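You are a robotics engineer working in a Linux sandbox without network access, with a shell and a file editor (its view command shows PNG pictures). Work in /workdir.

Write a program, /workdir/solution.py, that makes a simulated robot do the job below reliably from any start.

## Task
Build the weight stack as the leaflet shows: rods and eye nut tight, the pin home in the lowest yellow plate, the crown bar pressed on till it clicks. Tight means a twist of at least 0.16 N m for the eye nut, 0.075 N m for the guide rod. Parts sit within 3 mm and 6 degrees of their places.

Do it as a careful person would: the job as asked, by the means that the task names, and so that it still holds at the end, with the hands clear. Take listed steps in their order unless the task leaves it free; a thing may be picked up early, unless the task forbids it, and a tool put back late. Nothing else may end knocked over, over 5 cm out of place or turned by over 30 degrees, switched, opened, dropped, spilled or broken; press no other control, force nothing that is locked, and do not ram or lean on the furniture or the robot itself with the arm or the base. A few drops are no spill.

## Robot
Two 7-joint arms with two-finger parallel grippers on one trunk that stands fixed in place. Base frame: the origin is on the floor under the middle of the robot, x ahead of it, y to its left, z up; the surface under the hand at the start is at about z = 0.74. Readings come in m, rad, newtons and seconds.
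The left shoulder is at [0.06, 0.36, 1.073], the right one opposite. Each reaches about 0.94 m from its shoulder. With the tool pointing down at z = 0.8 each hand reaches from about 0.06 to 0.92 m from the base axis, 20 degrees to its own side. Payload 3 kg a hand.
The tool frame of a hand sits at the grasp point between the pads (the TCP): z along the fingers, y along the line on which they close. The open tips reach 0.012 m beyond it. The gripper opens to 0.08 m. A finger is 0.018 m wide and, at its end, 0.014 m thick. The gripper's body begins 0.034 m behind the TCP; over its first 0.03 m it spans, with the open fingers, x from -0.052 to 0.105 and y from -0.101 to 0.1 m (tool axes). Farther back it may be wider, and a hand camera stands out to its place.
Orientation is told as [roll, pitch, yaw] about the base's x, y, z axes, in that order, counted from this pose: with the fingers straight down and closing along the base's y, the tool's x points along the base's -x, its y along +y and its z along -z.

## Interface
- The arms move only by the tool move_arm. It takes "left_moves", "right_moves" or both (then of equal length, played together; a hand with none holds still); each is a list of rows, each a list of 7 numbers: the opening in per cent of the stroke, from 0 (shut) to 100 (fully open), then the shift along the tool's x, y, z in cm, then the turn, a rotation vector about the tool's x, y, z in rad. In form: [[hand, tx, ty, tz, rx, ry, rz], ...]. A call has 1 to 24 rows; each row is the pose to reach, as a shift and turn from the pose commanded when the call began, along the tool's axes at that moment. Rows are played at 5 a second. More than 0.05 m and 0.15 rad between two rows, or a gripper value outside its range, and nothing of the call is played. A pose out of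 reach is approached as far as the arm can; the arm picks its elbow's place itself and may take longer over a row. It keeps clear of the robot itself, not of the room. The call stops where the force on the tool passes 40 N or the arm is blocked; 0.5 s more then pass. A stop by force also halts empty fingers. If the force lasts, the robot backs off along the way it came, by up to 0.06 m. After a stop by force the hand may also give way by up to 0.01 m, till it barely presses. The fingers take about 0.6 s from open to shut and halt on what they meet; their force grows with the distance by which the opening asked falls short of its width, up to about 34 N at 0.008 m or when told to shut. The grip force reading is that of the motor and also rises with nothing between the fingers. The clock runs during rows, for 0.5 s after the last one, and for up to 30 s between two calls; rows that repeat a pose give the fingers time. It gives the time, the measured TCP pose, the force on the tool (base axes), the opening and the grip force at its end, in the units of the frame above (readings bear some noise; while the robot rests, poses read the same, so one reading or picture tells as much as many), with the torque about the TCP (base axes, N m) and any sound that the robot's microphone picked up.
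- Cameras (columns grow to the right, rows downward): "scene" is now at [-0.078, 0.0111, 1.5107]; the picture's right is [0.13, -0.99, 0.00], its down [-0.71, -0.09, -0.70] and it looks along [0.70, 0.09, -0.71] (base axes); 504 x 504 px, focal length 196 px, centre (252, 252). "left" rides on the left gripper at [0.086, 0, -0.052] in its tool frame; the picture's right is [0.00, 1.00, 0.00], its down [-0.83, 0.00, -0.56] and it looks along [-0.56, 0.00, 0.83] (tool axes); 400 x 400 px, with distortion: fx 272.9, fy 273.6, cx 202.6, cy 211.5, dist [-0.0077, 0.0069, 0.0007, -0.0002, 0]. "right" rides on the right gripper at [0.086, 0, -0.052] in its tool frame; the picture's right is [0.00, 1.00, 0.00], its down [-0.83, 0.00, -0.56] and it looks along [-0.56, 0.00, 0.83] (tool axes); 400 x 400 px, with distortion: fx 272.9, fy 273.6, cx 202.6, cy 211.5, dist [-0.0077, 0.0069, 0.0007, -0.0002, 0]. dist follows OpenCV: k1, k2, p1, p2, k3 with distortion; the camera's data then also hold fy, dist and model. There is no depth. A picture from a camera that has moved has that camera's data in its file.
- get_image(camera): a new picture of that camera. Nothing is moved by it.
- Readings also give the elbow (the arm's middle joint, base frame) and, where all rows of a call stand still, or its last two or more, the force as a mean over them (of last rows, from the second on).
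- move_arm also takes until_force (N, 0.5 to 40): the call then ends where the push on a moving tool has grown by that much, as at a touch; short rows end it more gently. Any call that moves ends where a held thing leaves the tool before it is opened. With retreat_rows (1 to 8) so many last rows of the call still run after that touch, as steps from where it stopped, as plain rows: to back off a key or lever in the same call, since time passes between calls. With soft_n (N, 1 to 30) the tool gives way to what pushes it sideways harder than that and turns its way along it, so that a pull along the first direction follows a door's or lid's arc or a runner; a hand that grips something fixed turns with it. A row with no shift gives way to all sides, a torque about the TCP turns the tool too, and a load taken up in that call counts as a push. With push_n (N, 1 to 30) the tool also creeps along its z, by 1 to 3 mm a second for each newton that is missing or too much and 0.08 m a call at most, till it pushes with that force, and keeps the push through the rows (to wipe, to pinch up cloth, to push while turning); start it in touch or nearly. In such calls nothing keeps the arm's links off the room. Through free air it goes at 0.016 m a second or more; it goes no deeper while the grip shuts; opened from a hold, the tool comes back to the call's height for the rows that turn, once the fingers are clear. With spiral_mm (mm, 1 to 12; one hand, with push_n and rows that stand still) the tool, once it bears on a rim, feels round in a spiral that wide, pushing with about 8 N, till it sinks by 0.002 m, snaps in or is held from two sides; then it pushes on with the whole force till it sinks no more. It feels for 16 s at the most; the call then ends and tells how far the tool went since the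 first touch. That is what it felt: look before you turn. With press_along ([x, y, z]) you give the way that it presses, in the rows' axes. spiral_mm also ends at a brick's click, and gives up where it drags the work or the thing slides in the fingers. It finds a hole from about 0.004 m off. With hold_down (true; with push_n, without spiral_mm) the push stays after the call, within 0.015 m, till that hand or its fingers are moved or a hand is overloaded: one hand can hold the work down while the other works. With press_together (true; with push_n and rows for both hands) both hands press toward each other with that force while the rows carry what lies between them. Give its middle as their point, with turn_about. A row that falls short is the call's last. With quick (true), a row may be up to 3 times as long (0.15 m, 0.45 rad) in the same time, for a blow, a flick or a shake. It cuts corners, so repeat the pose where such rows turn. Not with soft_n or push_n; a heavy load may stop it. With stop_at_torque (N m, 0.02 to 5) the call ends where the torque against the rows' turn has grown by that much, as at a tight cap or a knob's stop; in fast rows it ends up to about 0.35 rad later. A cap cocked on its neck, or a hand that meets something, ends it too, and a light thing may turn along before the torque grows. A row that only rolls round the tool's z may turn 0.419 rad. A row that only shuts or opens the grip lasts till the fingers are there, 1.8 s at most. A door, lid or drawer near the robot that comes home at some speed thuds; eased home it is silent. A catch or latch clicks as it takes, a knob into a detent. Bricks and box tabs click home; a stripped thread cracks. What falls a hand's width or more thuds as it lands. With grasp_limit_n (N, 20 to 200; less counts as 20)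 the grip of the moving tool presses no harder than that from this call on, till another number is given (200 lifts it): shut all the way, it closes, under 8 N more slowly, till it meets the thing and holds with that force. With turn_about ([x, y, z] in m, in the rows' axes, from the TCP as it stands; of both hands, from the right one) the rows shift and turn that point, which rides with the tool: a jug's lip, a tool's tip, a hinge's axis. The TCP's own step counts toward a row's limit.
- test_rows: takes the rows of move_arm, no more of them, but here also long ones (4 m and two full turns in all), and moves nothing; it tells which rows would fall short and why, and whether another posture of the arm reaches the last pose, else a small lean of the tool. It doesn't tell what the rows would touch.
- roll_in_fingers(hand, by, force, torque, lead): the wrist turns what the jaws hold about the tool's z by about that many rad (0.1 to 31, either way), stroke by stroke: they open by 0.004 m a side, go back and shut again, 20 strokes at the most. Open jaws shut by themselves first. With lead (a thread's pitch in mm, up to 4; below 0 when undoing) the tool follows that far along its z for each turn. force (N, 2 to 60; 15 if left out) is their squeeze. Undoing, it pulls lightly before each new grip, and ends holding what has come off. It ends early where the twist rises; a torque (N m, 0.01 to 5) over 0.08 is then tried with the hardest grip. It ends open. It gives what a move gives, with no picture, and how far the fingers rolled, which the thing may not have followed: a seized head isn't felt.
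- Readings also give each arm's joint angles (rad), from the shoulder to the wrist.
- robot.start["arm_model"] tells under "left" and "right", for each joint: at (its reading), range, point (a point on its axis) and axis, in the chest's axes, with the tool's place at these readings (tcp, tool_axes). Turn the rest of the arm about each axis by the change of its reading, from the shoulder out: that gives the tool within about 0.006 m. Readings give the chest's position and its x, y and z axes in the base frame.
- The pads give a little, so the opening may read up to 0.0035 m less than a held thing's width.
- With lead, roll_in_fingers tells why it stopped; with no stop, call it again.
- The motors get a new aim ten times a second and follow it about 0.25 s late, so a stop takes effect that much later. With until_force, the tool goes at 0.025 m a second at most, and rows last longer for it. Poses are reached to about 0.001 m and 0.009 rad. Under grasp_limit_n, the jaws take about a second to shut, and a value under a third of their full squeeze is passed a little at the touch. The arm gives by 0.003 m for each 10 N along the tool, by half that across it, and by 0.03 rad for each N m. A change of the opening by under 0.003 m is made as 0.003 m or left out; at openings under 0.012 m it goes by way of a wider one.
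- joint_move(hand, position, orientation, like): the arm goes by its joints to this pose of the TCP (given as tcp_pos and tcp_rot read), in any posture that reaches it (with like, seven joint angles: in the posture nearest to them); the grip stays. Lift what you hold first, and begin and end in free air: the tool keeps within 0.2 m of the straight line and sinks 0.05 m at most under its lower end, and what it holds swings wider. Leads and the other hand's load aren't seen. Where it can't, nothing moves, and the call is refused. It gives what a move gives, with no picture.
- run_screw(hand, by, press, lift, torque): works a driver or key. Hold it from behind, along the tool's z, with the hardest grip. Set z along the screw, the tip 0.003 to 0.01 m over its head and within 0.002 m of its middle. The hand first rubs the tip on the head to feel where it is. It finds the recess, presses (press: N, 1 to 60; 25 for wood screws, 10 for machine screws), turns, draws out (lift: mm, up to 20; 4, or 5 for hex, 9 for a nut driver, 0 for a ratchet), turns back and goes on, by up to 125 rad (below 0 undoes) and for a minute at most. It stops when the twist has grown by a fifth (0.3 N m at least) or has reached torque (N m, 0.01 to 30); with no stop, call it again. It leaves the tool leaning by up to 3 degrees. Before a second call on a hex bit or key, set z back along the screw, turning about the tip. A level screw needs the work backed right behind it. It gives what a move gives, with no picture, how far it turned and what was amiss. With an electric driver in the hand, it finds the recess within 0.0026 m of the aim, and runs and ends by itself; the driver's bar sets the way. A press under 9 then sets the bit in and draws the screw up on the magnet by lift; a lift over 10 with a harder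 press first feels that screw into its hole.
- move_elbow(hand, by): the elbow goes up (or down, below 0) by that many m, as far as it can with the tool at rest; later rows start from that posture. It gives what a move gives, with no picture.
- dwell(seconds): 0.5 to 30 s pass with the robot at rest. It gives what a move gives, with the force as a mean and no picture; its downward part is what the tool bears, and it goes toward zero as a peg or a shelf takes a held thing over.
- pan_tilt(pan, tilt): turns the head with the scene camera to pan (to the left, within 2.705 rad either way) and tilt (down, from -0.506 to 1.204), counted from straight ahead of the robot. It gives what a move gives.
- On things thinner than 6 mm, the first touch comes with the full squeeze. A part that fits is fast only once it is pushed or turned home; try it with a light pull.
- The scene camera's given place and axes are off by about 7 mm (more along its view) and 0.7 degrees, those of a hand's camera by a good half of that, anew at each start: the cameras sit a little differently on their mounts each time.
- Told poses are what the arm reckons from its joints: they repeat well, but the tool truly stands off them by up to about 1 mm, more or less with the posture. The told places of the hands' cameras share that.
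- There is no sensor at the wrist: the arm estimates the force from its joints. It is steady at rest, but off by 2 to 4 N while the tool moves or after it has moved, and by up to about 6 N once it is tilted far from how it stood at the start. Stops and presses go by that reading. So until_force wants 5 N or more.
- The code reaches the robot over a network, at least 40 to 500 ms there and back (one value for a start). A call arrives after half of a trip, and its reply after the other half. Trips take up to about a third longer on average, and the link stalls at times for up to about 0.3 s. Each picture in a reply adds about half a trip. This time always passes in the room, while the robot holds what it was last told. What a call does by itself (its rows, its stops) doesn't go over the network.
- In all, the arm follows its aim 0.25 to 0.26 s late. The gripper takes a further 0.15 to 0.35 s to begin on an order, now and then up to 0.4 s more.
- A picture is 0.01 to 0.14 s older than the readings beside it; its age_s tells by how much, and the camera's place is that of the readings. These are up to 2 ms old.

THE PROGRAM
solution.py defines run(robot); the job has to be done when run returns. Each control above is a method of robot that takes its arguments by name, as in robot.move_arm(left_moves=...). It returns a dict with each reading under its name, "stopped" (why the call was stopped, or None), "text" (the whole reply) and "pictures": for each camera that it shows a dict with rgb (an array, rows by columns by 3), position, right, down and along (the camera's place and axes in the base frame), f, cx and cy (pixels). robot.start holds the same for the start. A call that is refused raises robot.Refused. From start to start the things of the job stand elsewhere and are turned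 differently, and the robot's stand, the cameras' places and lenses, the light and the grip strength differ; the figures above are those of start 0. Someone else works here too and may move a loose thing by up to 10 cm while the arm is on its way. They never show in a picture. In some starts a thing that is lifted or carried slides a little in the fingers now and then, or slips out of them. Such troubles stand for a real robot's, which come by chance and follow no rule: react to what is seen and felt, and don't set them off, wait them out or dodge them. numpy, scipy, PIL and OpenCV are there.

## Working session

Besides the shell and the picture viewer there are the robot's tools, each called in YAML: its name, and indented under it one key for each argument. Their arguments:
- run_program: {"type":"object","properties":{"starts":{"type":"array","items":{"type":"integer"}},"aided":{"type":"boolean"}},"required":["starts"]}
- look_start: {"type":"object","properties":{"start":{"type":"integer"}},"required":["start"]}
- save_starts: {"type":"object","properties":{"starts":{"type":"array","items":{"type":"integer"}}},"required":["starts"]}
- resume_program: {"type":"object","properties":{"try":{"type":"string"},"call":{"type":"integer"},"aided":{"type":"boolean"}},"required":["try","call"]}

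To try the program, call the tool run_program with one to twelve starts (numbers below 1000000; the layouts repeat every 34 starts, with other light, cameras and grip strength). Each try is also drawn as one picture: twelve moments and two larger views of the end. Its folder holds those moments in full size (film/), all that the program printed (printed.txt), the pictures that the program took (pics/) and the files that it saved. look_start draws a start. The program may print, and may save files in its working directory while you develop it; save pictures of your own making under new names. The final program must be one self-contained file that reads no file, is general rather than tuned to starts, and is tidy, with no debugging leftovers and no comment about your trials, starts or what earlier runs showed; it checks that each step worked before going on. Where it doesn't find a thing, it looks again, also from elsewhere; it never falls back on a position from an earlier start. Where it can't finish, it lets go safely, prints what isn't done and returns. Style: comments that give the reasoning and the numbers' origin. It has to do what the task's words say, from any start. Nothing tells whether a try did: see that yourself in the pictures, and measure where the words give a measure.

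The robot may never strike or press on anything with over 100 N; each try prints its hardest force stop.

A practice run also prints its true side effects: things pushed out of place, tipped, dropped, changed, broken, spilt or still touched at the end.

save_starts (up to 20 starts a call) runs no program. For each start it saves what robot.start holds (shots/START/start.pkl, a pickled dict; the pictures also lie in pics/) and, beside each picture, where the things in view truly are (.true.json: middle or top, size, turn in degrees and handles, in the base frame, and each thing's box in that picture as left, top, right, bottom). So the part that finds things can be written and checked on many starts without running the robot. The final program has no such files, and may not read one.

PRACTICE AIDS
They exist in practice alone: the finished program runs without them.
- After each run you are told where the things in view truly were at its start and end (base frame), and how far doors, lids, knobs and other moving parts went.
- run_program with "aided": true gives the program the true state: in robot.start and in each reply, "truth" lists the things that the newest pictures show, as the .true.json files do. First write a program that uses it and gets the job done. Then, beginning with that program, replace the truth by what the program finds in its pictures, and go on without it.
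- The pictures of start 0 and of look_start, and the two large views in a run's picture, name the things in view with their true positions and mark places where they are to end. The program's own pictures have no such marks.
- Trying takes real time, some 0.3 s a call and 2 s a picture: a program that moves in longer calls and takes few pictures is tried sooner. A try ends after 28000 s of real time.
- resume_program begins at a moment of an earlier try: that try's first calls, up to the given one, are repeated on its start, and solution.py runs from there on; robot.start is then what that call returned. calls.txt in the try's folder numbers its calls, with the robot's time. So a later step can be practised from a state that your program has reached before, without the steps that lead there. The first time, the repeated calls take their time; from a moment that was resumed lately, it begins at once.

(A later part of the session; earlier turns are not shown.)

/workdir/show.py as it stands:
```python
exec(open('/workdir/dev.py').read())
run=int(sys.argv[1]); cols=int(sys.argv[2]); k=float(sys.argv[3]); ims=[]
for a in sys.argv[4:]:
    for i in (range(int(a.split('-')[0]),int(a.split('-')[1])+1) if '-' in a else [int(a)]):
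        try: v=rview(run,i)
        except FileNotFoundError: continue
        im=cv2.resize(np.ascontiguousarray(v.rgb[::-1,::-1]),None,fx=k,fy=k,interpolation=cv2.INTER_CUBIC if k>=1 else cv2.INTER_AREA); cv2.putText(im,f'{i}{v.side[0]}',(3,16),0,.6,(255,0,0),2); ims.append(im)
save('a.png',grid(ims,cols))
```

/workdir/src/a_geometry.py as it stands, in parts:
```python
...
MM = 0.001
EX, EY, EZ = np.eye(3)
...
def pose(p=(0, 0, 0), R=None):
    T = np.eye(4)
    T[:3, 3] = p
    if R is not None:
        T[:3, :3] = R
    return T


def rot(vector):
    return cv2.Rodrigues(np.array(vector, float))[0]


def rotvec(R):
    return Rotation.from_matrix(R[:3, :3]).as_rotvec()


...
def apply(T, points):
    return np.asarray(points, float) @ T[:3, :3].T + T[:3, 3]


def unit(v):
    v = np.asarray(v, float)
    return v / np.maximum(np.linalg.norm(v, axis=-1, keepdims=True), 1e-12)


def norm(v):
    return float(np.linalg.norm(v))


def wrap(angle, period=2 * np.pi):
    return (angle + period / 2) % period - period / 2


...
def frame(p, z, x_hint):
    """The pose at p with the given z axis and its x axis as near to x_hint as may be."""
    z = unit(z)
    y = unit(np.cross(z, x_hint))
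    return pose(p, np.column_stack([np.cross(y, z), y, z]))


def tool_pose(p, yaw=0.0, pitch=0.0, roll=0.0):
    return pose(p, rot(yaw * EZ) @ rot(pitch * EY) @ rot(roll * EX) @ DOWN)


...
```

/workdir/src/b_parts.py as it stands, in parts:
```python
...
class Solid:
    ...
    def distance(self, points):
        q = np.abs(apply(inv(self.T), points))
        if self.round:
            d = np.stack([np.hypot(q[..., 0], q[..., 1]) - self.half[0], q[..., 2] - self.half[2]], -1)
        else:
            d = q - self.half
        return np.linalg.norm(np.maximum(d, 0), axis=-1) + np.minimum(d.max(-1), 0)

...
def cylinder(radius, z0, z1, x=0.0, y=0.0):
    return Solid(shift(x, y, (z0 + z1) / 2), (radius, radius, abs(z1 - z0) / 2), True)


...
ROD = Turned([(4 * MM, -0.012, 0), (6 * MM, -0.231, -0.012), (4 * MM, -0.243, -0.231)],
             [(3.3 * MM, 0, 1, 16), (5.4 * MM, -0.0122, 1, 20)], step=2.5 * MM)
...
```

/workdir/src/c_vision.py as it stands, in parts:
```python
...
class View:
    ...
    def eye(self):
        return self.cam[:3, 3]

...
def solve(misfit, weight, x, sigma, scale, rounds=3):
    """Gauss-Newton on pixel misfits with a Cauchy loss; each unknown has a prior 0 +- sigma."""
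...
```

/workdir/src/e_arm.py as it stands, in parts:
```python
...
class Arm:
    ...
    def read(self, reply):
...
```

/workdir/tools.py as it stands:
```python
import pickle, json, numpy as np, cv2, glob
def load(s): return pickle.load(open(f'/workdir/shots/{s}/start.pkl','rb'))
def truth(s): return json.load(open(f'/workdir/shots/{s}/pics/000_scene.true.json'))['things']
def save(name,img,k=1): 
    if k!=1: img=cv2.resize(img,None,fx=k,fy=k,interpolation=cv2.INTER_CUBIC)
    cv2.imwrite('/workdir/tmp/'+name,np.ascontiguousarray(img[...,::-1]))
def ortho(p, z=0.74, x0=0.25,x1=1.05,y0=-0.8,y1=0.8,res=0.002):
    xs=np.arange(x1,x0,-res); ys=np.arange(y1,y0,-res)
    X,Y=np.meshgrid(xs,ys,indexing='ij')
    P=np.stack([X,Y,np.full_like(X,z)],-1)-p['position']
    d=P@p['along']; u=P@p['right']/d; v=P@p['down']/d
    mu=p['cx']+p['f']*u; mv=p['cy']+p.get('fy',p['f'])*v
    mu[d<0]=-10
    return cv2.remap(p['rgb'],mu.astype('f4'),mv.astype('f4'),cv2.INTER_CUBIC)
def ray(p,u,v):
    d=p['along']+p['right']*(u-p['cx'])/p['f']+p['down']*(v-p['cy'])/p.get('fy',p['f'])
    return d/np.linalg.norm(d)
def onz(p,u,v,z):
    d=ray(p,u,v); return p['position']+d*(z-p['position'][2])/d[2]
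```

View /workdir/tmp/a.png

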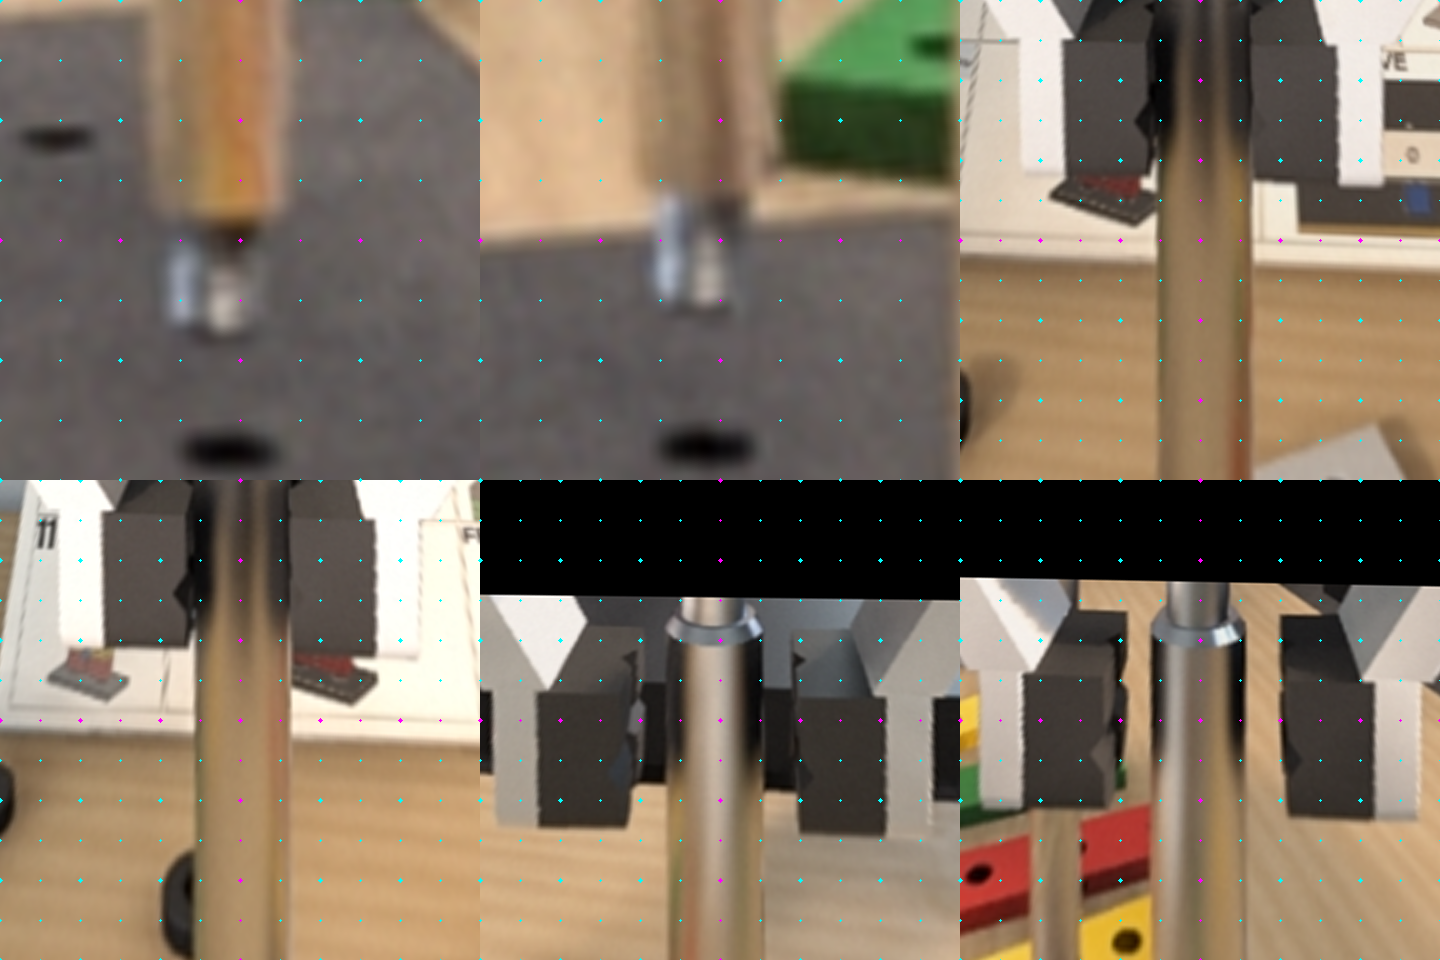

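```bash
cd /workdir; grep -v truth runs/008_start0/printed.txt | sed -e 's/M=\[[^]]*\]//' | cut -c1-330 | head -28;  python3 show.py 8 4 1.0 0-16
```

```text
[425.2] at l p=[0.7943 0.1758 0.7792] rot=[-0.017, -0.031, 0.003] F=[-0.7  1.2  0.4]  w=0.0499 gf=0.0 the left forearm leant on something, up to 41 N hardest press of base, trunk or arm so far: 38 N stops so far: 4 stopped in row 3 (left hand): the arm was blocked (forearm on something outside); the commanded pose is now the mea
[427.0] shut l p=[0.7952 0.1757 0.7796] rot=[-0.019, -0.035, 0.004] F=[-0.67  1.45 -0.03]  w=0.0 gf=25.5 the left forearm leant on something, up to 9 N hardest press of base, trunk or arm so far: 38 N stops so far: 4
[434.1] over l p=[0.6097 0.1552 1.0094] rot=[0.002, 0.0, 0.003] F=[ 0.61 -0.24 -0.44]  w=0.0 gf=25.0 hardest press of base, trunk or arm so far: 38 N stops so far: 4
[435.6] down l p=[0.6101 0.1551 1.0026] rot=[0.002, 0.0, 0.003] F=[-1.3  0.8  1.6]  w=0.0 gf=25.2 hardest press of base, trunk or arm so far: 38 N stops so far: 4 stopped in row 4 (left hand): the force on the tool changed by as much as was asked; the commanded pose now lies on the row's line, as far along as the tool got
[437.3] open l p=[0.6101 0.1549 1.0025] rot=[-0.003, 0.0, 0.003] F=[-0.99  1.07  1.42]  w=0.0502 gf=0.1 hardest press of base, trunk or arm so far: 38 N stops so far: 4
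[438.8] up l p=[0.6095 0.1554 1.0726] rot=[-0.005, -0.002, 0.003] F=[-1.1  0.6 -0.1]  w=0.0502 gf=0.2 hardest press of base, trunk or arm so far: 38 N stops so far: 4
[447.3] at l p=[0.7935 0.346  0.754 ] rot=[0.003, -0.002, 0.004] F=[0.22 0.11 0.15]  w=0.0502 gf=0.0 hardest press of base, trunk or arm so far: 38 N stops so far: 4
[448.7] shut l p=[0.7935 0.346  0.7539] rot=[0.003, 0.0, 0.004] F=[0.3  0.06 0.22]  w=0.023 gf=34.1 hardest press of base, trunk or arm so far: 38 N stops so far: 4
[456.8] over l p=[0.6103 0.0653 1.0094] rot=[0.005, 0.007, -0.004] F=[-2.2   0.87 -1.35]  w=0.023 gf=34.1 hardest press of base, trunk or arm so far: 38 N stops so far: 4
[458.9] down l p=[0.6101 0.0652 0.9909] rot=[0.005, 0.007, -0.004] F=[-0.9 -0.4 -0.3]  w=0.0266 gf=34.2 hardest press of base, trunk or arm so far: 38 N stops so far: 4 stopped in row 7 (left hand): the force on the tool changed by as much as was asked; the commanded pose now lies on the row's line, as far along as the tool got
[460.4] open l p=[0.6101 0.0652 0.9909] rot=[0.005, 0.007, -0.004] F=[-0.92 -0.44 -0.15]  w=0.0502 gf=0.1 heard: thud hardest press of base, trunk or arm so far: 38 N stops so far: 4
[462.0] up l p=[0.6104 0.0655 1.0609] rot=[0.003, 0.007, -0.004] F=[-0.7  1.6 -0.6]  w=0.0502 gf=0.1 hardest press of base, trunk or arm so far: 38 N stops so far: 4
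[472.0] at l p=[0.573  0.5921 0.754 ] rot=[0.002, 0.002, -1.294] F=[0.27 0.34 0.82]  w=0.0602 gf=0.0 hardest press of base, trunk or arm so far: 38 N stops so far: 4
[473.6] shut l p=[0.573  0.5921 0.7541] rot=[0.0, 0.002, -1.294] F=[0.03 0.38 0.62]  w=0.0358 gf=34.3 hardest press of base, trunk or arm so far: 38 N stops so far: 4
[475.7] lift l p=[0.5734 0.5926 0.8038] rot=[0.0, 0.002, -1.294] F=[-1.71  0.75 -2.77]  w=0.0358 gf=34.0 hardest press of base, trunk or arm so far: 38 N stops so far: 4
[484.1] over l p=[0.6102 0.1096 1.0106] rot=[-0.002, 0.002, -1.577] F=[-2.11  0.94 -2.11]  w=0.0358 gf=34.1 hardest press of base, trunk or arm so far: 38 N stops so far: 4
[487.2] down l p=[0.61   0.1098 0.9655] rot=[-0.002, 0.002, -1.576] F=[-2.5  1.4 -2.6]  w=0.0358 gf=34.0 hardest press of base, trunk or arm so far: 38 N stops so far: 4
[488.7] open l p=[0.6105 0.1096 0.9657] rot=[-0.002, 0.002, -1.576] F=[-1.68  1.19 -0.07]  w=0.0598 gf=0.0 heard: thud hardest press of base, trunk or arm so far: 38 N stops so far: 4
[490.2] up l p=[0.6103 0.1094 1.036 ] rot=[-0.002, 0.002, -1.576] F=[-0.3  0.2 -0.2]  w=0.0598 gf=0.0 hardest press of base, trunk or arm so far: 38 N stops so far: 4
[501.5] at l p=[0.497  0.4094 0.7529] rot=[-0.002, -0.005, 0.349] F=[-1.62 -0.86  0.43]  w=0.0598 gf=0.1 hardest press of base, trunk or arm so far: 38 N stops so far: 4
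[503.1] shut l p=[0.497  0.4095 0.7529] rot=[-0.002, -0.005, 0.349] F=[-1.65 -0.97  0.48]  w=0.0358 gf=34.0 hardest press of base, trunk or arm so far: 38 N stops so far: 4
[505.2] lift l p=[0.4973 0.4095 0.8028] rot=[-0.002, -0.004, 0.349] F=[-1.12 -0.2  -3.59]  w=0.0358 gf=33.5 hardest press of base, trunk or arm so far: 38 N stops so far: 4
[513.7] over l p=[0.6096 0.1104 1.0099] rot=[0.007, 0.0, -1.569] F=[-1.62  0.97  0.94]  w=0.0 gf=23.4 hardest press of base, trunk or arm so far: 38 N stops so far: 4
[516.8] down l p=[0.6099 0.1104 0.9651] rot=[0.007, 0.0, -1.569] F=[-1.5  0.8  0.6]  w=0.0 gf=23.7 hardest press of base, trunk or arm so far: 38 N stops so far: 4
[518.5] open l p=[0.6099 0.1104 0.9653] rot=[0.007, 0.0, -1.569] F=[-1.22  0.94  0.56]  w=0.0602 gf=0.0 hardest press of base, trunk or arm so far: 38 N stops so far: 4
[520.0] up l p=[0.6095 0.1106 1.0347] rot=[0.005, 0.0, -1.569] F=[ 0.1 -0.3 -0.1]  w=0.0602 gf=0.2 hardest press of base, trunk or arm so far: 38 N stops so far: 4
```

View /workdir/tmp/a.png

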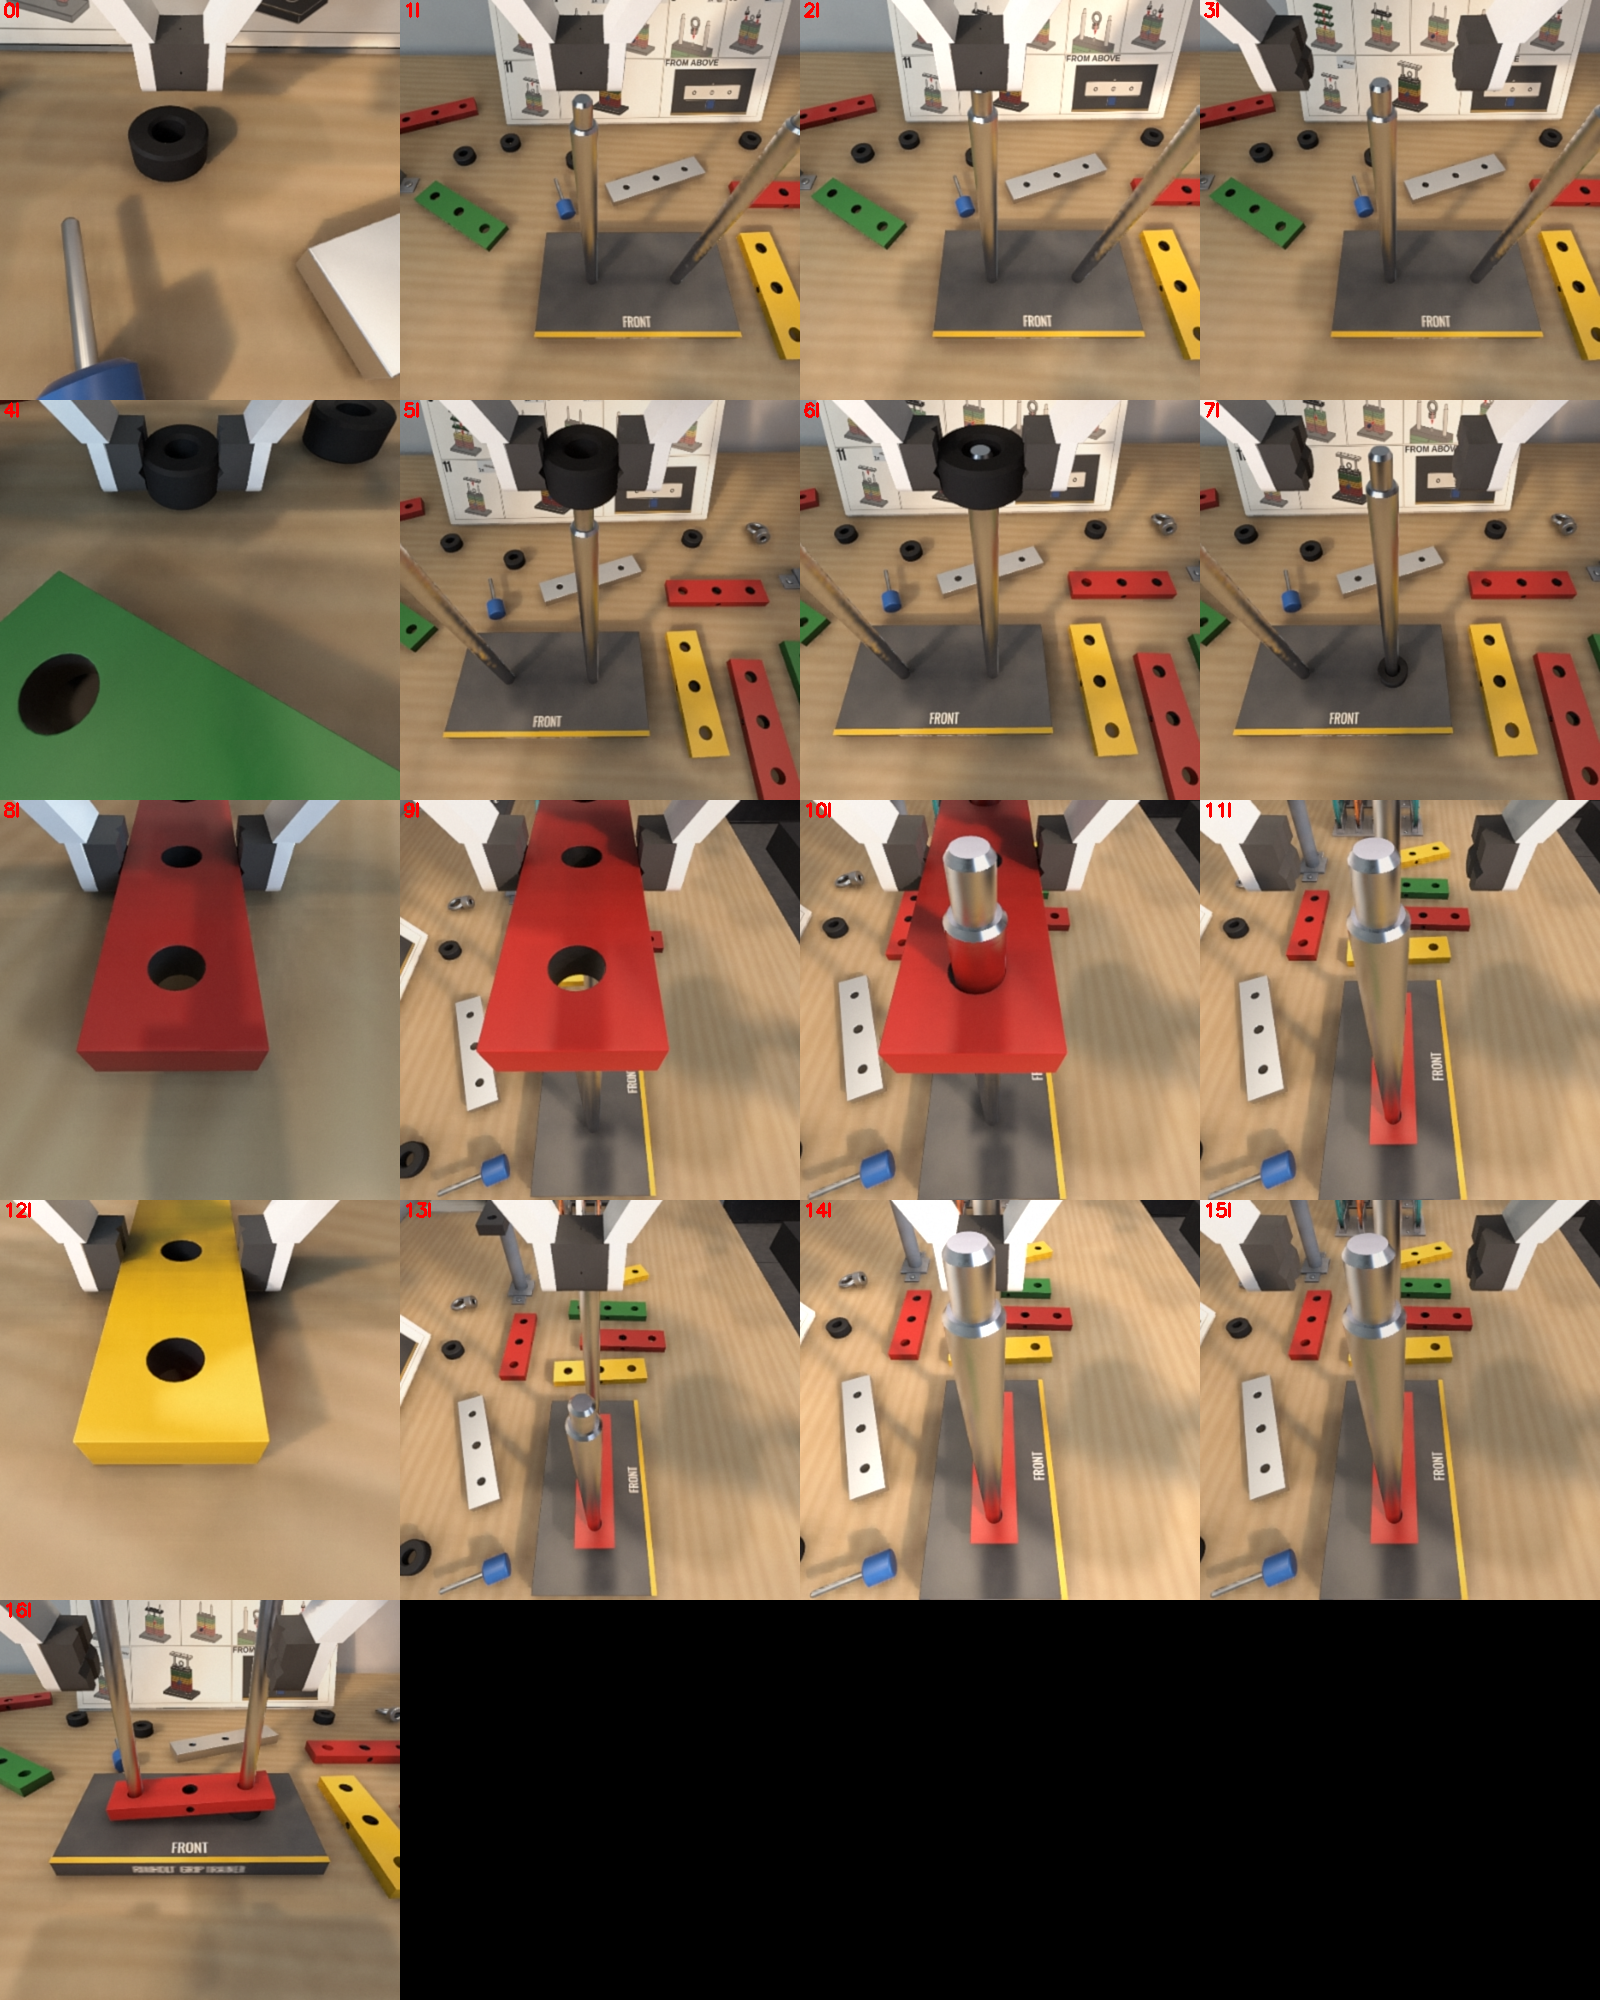

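```bash
cd /workdir
cat > src/d_kinematics.py <<'E'
# ----------------------------------------------------------------------------------------------
# A model of each arm, to foresee reach, joint limits and where the links will be
# ----------------------------------------------------------------------------------------------
def cross(a, b):
    return np.array([a[1] * b[2] - a[2] * b[1], a[2] * b[0] - a[0] * b[2], a[0] * b[1] - a[1] * b[0]])


class Chain:
    def __init__(self, start, side):
        model = start["arm_model"][side]
        chest = pose(start["chest position"], np.array(start["chest axes"]).T)
        self.q0 = np.array(model["at"])
        self.low, self.high = np.array(model["range"]).T
        self.points = apply(chest, model["point"])
        self.axes = unit(np.array(model["axis"]) @ chest[:3, :3].T)
        axes = Rotation.from_matrix(np.array(model["tool_axes"]).T).as_matrix()
        self.tool = chest @ pose(model["tcp"], axes)
        self.sign = 1 if side == "left" else -1

    def forward(self, q):
        """The tool's pose, and a point on each joint's axis with that axis."""
        R, t = np.eye(3), np.zeros(3)
        points, axes = np.empty((7, 3)), np.empty((7, 3))
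        for i in range(7):
            points[i], axes[i] = R @ self.points[i] + t, R @ self.axes[i]
            R = R @ rot(self.axes[i] * (q[i] - self.q0[i]))
            t = points[i] - R @ self.points[i]
        return pose(t, R) @ self.tool, points, axes
E
cat > geo5.py <<'E'
exec(open('dev.py').read())
log=pickle.load(open('runs/006_start0/log.pkl','rb')); st0=load(0)
C={a:Chain(st0,a) for a in('left','right')}
print(st0['chest axes'])
for k,e in enumerate(log):
    st=e['st'];a=e['arm']
    if not st or k%2: continue
    q=np.array(st[a+'_joint angles']); T,P,A=C[a].forward(q)
    S,E,W=P[1],P[3],P[4]; n=unit(W-S); up=unit(EZ-n*n[2]); e_=unit(E-S-n*((E-S)@n))
    sw=np.arctan2(np.cross(up,e_)@n,up@e_)
    J=np.vstack([np.cross(A,T[:3,3]-P).T,A.T]); N=np.linalg.svd(J)[2][-1]; N*=np.sign(N[2])
    print(k,a[0],q,'err',(norm(T[:3,3]-st[a+'_tcp_pos'])*1000).__round__(1),'sw %.2f'%sw,'rpy',st[a+'_tcp_rot'],'N.q %.2f'%(N@(q-np.array([0,0,0,2.3,0,.9,0]))))
E
python3 geo5.py
```

```text
[[1.0, 0.0004, 0.0], [-0.0004, 1.0, 0.0], [0.0, 0.0, 1.0]]
0 l [ 0.286  0.108  0.206  2.262 -0.031  0.777  0.515] err 1.0 sw -0.02 rpy [0.002, 0.002, 0.0] N.q -0.01
2 l [0.213 0.688 0.199 1.559 0.024 1.278 0.375] err 1.1 sw -0.13 rpy [-0.002, 0.4, -0.005] N.q 0.15
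4 l [0.398 0.422 0.007 2.051 0.321 0.628 1.646] err 1.1 sw -0.00 rpy [0.002, 0.201, 1.499] N.q 0.09
6 l [ 0.23   0.518  0.232  1.852 -0.22   0.984 -0.216] err 0.4 sw -0.11 rpy [0.0, 0.201, -0.801] N.q 0.10
8 l [ 0.072  0.534  0.354  2.012 -0.3    0.641 -0.88 ] err 1.2 sw -0.18 rpy [0.003, 0.0, -1.501] N.q 0.07
10 l [ 0.895  0.349 -0.463  2.423 -0.635  0.052  1.114] err 0.6 sw 0.15 rpy [0.0, -0.405, 0.0] N.q 0.33
12 l [ 0.333  1.293  0.122  0.545 -0.031  1.529  0.386] err 0.4 sw -0.12 rpy [0.002, 0.237, 0.002] N.q 0.15
14 l [-0.007  0.723  0.279  1.737 -0.316  0.663 -0.754] err 0.7 sw -0.18 rpy [0.058, -0.024, -1.201] N.q 0.14
16 l [-0.12   0.578  0.173  1.958 -0.185  0.553 -0.374] err 0.5 sw -0.09 rpy [0.037, -0.056, -0.551] N.q 0.14
18 l [-0.559  0.18   0.445  2.302  0.756  0.021 -0.897] err 1.4 sw -0.08 rpy [-0.002, -0.667, 0.0] N.q -0.00
20 l [-0.199 -0.031 -0.04   2.208  0.017  0.904 -0.246] err 0.6 sw -0.00 rpy [0.0, -0.063, 0.004] N.q 0.12
22 l [-0.3    0.384  0.133  1.62  -0.045  1.08  -1.36 ] err 0.5 sw -0.05 rpy [0.058, -0.021, -1.202] N.q 0.06
24 l [ 0.072 -0.215 -0.049  2.424 -0.017  0.867  0.037] err 0.4 sw -0.01 rpy [0.002, -0.067, 0.002] N.q -0.09
26 l [ 0.072 -0.216 -0.049  2.424 -0.017  0.867  0.037] err 0.7 sw -0.01 rpy [0.002, -0.067, 0.002] N.q -0.09
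28 r [ 0.515  0.724  0.264  1.555 -0.223  0.894  0.855] err 0.6 sw 0.17 rpy [0.0, 0.002, 0.002] N.q 0.36
30 r [ 0.485  0.93   0.356  1.166 -0.309  1.299  0.051] err 0.7 sw 0.28 rpy [-0.002, 0.201, 0.799] N.q 0.41
32 r [ 0.494  0.759  0.283  1.337 -0.066  1.216  0.742] err 1.7 sw 0.19 rpy [0.001, 0.197, 0.0] N.q 0.26
34 r [0.66  0.714 0.028 1.566 0.213 0.759 2.032] err 0.4 sw 0.02 rpy [-0.002, 0.201, -1.499] N.q 0.20
36 r [ 0.712  0.812 -0.002  1.464 -0.002  0.864  0.712] err 0.8 sw -0.00 rpy [0.0, -0.003, 0.0] N.q -0.12
38 r [ 0.401  0.34  -0.229  2.     0.035  0.518  0.168] err 0.2 sw -0.08 rpy [-0.001, -0.298, 0.0] N.q -0.37
40 r [ 0.122  0.531  0.037  1.567 -0.017  1.047 -1.332] err 1.0 sw 0.02 rpy [0.004, -0.002, 1.496] N.q -0.34
42 r [ 0.241  0.894 -0.03   0.974 -0.175  1.285 -0.92 ] err 0.4 sw -0.02 rpy [-0.103, 0.16, 1.183] N.q -0.18
```

```bash
cd /workdir; cat >> src/d_kinematics.py <<'E'

    def inverse(self, T, seed, rounds=25):
        """The joint angles near `seed` that reach T, elbow up as the robot keeps it, or None."""
        q = np.array(seed, float)
        low, high = self.low + JOINT_MARGIN, self.high - JOINT_MARGIN
        low[3] = STRETCHED
        for _ in range(rounds):
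            now, points, axes = self.forward(q)
            error = np.concatenate([T[:3, 3] - now[:3, 3], 0.3 * rotvec(T[:3, :3] @ now[:3, :3].T)])
            lever = now[:3, 3] - points
            J = np.vstack([np.cross(axes, lever).T, 0.3 * axes.T])
            # A seventh, weak equation keeps the elbow in the upright plane through shoulder and wrist.
            aside = unit(cross(EZ, points[4] - points[1]))
            swing = np.zeros(7)
            swing[:3] = np.cross(axes[:3], points[3] - points[:3]) @ aside
            J = np.vstack([J, 0.03 * swing])
            off = (points[3] - points[1]) @ aside
            if norm(error) < 0.5 * MM and abs(off) < 0.02:
                break
            step = np.linalg.solve(J.T @ J + 2e-5 * np.eye(7), J.T @ np.append(error, -0.03 * off))
            q = np.clip(q + step * min(1, 0.5 / max(np.abs(step).max(), 1e-9)), low, high)
        return q if norm(error) < 1.0 * MM else None

    def seeds(self, T, twists):
        """Rough postures for T, one for each twist of the forearm."""
        to = T[:3, 3] - 0.207 * T[:3, 2] - self.points[1]
        for twist in twists:
            far = np.hypot(to[0], to[1])
            q = np.array([-self.sign * np.arctan2(to[1], to[0]), 2.4 * (far - 0.48), 0,
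                          np.clip(2.3 - 2.8 * (far - 0.48), 1.0, 2.8), twist, 0.9, 0])
            now, _, axes = self.forward(q)
            x = T[:3, 0] - now[:3, 2] * (now[:3, 2] @ T[:3, 0])
            roll = np.arctan2(cross(now[:3, 0], x) @ axes[6], now[:3, 0] @ x)
            middle = (self.low[6] + self.high[6]) / 2
            q[6] = np.clip(middle + wrap(roll - middle), self.low[6] + 0.2, self.high[6] - 0.2)
            yield q

    def postures(self, T, twists=(0,)):
        found = [self.inverse(T, seed) for seed in self.seeds(T, twists)]
        return [q for q in found if q is not None]

    def capsules(self, q):
        """The links as rows (end, end, radius, wanted clearance), and the tool's pose."""
        T, points, axes = self.forward(q)
        shoulder, elbow, wrist = points[1], points[3], points[4]
        back = axes[4] * np.sign(axes[4] @ (elbow - wrist))
        inner = -self.sign * axes[5]  # the forearm's side plate stands out toward the other arm
        p, z = T[:3, 3], T[:3, 2]
        rows = [(shoulder, elbow, 0.075, 0.03),
                (elbow, wrist + 0.25 * back, 0.07, 0.03),
                (wrist + 0.30 * back, wrist + 0.13 * back, 0.06, 0.02),
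                (wrist + 0.2 * back + 0.035 * inner, wrist + 0.08 * inner, 0.052, 0.018),
                (wrist, p - 0.207 * z, 0.055, 0.012),
                (p - 0.245 * z, p - 0.135 * z, 0.047, 0.008),
                (apply(T, (0.03, 0, -0.085)), apply(T, (0.08, 0, -0.06)), 0.008, 0.006)]
        return np.array([[*a, *b, r, c] for a, b, r, c in rows]), T


JOINT_MARGIN = 0.08
STRETCHED = 0.56  # the elbow's angle below which the robot lets rows fall short (0.46), with a margin


def hand_boxes(opening):
    """The gripper as rows (middle, half size, wanted clearance) in the tool's frame."""
    rows = [(0, 0, -0.092, 0.029, 0.103, 0.058, 0.006),  # body
            (-0.040, 0, -0.061, 0.012, 0.018, 0.018, 0.005),  # the small box on its back
            (0.086, 0, -0.0525, 0.019, 0.016, 0.0185, 0.006)]  # camera
    for s in (-1, 1):
        rows += [(0, s * (opening / 2 + 0.007), 0.0015, 0.009, 0.007, 0.0105, 0.002),
                 (0, s * (opening / 2 + 0.016), -0.0215, 0.0105, 0.011, 0.0125, 0.002)]
    return np.array(rows)


CORNERS = np.array(list(itertools.product((-1, 1), repeat=3)))


def cloud(solids, step=0.006):
    """Rows (point, radius) that stand for the solids' surfaces."""
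    out = [np.zeros((0, 4))]
    for solid in solids:
        half, radius = solid.half, 0.0
        if solid.round and half[2] > half[0]:
            radius, n = half[0], int(2 * half[2] / step) + 2
            points = np.linspace(-1, 1, n)[:, None] * (half[2] - 0.7 * radius) * EZ
        else:
            axes = [np.linspace(-h, h, int(np.ceil(2 * h / step)) + 1) for h in half]
            points = np.stack(np.meshgrid(*axes), -1).reshape(-1, 3)
            points = points[(np.abs(points) > half - 1e-6).any(1)]
            if solid.round:
                points[:, :2] *= np.minimum(1, half[0] / np.hypot(points[:, 0], points[:, 1]).clip(1e-9))[:, None]
        out.append(np.column_stack([apply(solid.T, points), np.full(len(points), radius)]))
    return np.vstack(out)


def hand_clearance(T, opening, points, table, load=()):
    """By how much the gripper at T and its load keep more than the wanted distance from things."""
    boxes = hand_boxes(opening)
    lowest = T[2, 3] + boxes[:, :3] @ T[2, :3] - boxes[:, 3:6] @ np.abs(T[2, :3])
    least = (lowest - table - np.where(boxes[:, 6] > 0.002, boxes[:, 6], 0)).min()
    local = (points[:, :3] - T[:3, 3]) @ T[:3, :3]
    near = (np.abs(local - (0.025, 0, -0.06)) < np.array([0.11, 0.135, 0.12]) + points[:, 3:]).all(1)
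    if near.any():
        d = np.abs(local[near, None] - boxes[:, :3]) - boxes[:, 3:6]
        d = np.linalg.norm(np.maximum(d, 0), axis=-1) + np.minimum(d.max(-1), 0)
        least = min(least, (d - boxes[:, 6] - points[near, 3:]).min())
    for solid in load:
        near = (np.abs(local - solid.T[:3, 3]) < norm(solid.half) + 0.04).all(1)
        if near.any():
            least = min(least, (solid.distance(local[near]) - points[near, 3]).min() - 0.008)
        placed = T @ solid.T
        least = min(least, placed[2, 3] - solid.half @ np.abs(placed[2, :3]) - table - 0.008)
    return float(least)


def link_clearance(capsules, points, table):
    a, b, need = capsules[:, :3], capsules[:, 3:6], capsules[:, 6] + capsules[:, 7]
    least = (np.minimum(a[:, 2], b[:, 2]) - need - table).min()
    for k in range(len(capsules)):
        low, high = np.minimum(a[k], b[k]) - need[k] - 0.03, np.maximum(a[k], b[k]) + need[k] + 0.03
        near = points[((points[:, :3] > low - points[:, 3:]) & (points[:, :3] < high + points[:, 3:])).all(1)]
        if len(near):
            d, along = near[:, :3] - a[k], b[k] - a[k]
            t = np.clip(d @ along / (along @ along), 0, 1)
            least = min(least, (np.linalg.norm(d - t[:, None] * along, axis=1) - near[:, 3]).min() - need[k])
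    return float(least)
E
cat > geo6.py <<'E'
exec(open('dev.py').read())
st0=load(0); C={a:Chain(st0,a) for a in('left','right')}
def tf(p,z,x): return frame(p,z,x)
t=time.time()
for a,s in(('right',-1),('left',1)):
  for by in (-0.09,0.0,0.11,0.16):
   for bx in (0.56,0.66):
    b=0.17
    T=tf((bx,by+s*.056,.80),(0,-s*np.cos(b),-np.sin(b)),EZ)
    T2=tf((bx-.03,by,.826),EX,EZ)
    print(a[0],bx,by,'side',[q.round(2) for q in C[a].postures(T,(-1.3,1.3))],'pin',[q.round(2) for q in C[a].postures(T2,(-2.2,2.2))])
print(time.time()-t)
# forearm hit check
rods=cloud([cylinder(.006,.758,.99,.61,y) for y in(.065,.155)])
for z in(.85,.8,.779):
    q=C['left'].postures(tool_pose((.786,.181,z)))[0]; print(z,link_clearance(C['left'].capsules(q)[0],rods,.74))
E
python3 geo6.py; grep -m2 -n "leant" runs/008_start0/printed.txt | cut -c1-60
```

```text
r 0.56 -0.09 side [array([0.03, 0.73, 0.02, 2.09, 1.56, 1.38, 0.33])] pin [array([ 0.79,  0.6 , -0.  ,  2.43, -2.35,  1.49, -0.08])]
r 0.66 -0.09 side [array([0.01, 0.9 , 0.03, 1.74, 1.51, 1.39, 0.52])] pin [array([ 0.62,  0.7 , -0.01,  2.19, -2.51,  1.36, -0.15])]
r 0.56 0.0 side [array([0.22, 0.75, 0.02, 2.05, 1.73, 1.32, 0.35])] pin [array([ 0.92,  0.68, -0.  ,  2.23, -2.21,  1.43, -0.19])]
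r 0.66 0.0 side [array([0.17, 0.92, 0.03, 1.69, 1.64, 1.3 , 0.53])] pin [array([ 0.76,  0.78, -0.01,  2.  , -2.35,  1.3 , -0.25])]
r 0.56 0.11 side [array([0.42, 0.81, 0.03, 1.92, 1.9 , 1.22, 0.39])] pin [array([ 1.04,  0.81, -0.01,  1.93, -2.07,  1.37, -0.35])]
r 0.66 0.11 side [array([0.35, 0.99, 0.04, 1.55, 1.77, 1.19, 0.59])] pin [array([ 0.88,  0.93, -0.01,  1.69, -2.19,  1.24, -0.42])]
r 0.56 0.16 side [array([0.5 , 0.85, 0.03, 1.83, 1.97, 1.17, 0.42])] pin [array([ 1.08,  0.89, -0.01,  1.76, -2.02,  1.34, -0.43])]
r 0.66 0.16 side [array([0.42, 1.04, 0.05, 1.45, 1.81, 1.13, 0.62])] pin [array([ 0.92,  1.01, -0.01,  1.52, -2.12,  1.21, -0.51])]
l 0.56 -0.09 side [array([0.39, 0.79, 0.03, 1.94, 1.88, 1.24, 0.38])] pin [array([ 1.02,  0.79, -0.01,  1.99, -2.09,  1.38, -0.32])]
l 0.66 -0.09 side [array([0.32, 0.97, 0.04, 1.58, 1.75, 1.21, 0.58])] pin [array([ 0.86,  0.9 , -0.01,  1.75, -2.22,  1.25, -0.38])]
l 0.56 0.0 side [array([0.22, 0.75, 0.02, 2.05, 1.73, 1.32, 0.35])] pin [array([ 0.92,  0.68, -0.  ,  2.22, -2.21,  1.43, -0.19])]
l 0.66 0.0 side [array([0.17, 0.92, 0.03, 1.69, 1.64, 1.3 , 0.53])] pin [array([ 0.76,  0.78, -0.01,  1.99, -2.35,  1.3 , -0.25])]
l 0.56 0.11 side [array([-0.01,  0.73,  0.02,  2.09,  1.52,  1.4 ,  0.33])] pin [array([ 0.75,  0.59,  0.  ,  2.46, -2.39,  1.51, -0.06])]
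l 0.66 0.11 side [array([-0.02,  0.9 ,  0.03,  1.74,  1.47,  1.4 ,  0.51])] pin [array([ 0.59,  0.68, -0.01,  2.22, -2.54,  1.37, -0.13])]
l 0.56 0.16 side [array([-0.11,  0.73,  0.02,  2.08,  1.42,  1.43,  0.33])] pin [array([ 0.65,  0.56, -0.  ,  2.55, -2.49,  1.55, -0.01])]
l 0.66 0.16 side [array([-0.11,  0.9 ,  0.03,  1.73,  1.4 ,  1.45,  0.52])] pin [array([ 0.5 ,  0.65, -0.01,  2.3 , -2.64,  1.4 , -0.09])]
0.22325539588928223
0.85 0.0263597043767321
0.8 -0.011678130324486384
0.779 -0.026745308289316386
1:[425.2] at l p=[0.7943 0.1758 0.7792] rot=[-0.017, -0.031,
2:[427.0] shut l p=[0.7952 0.1757 0.7796] rot=[-0.019, -0.03
```

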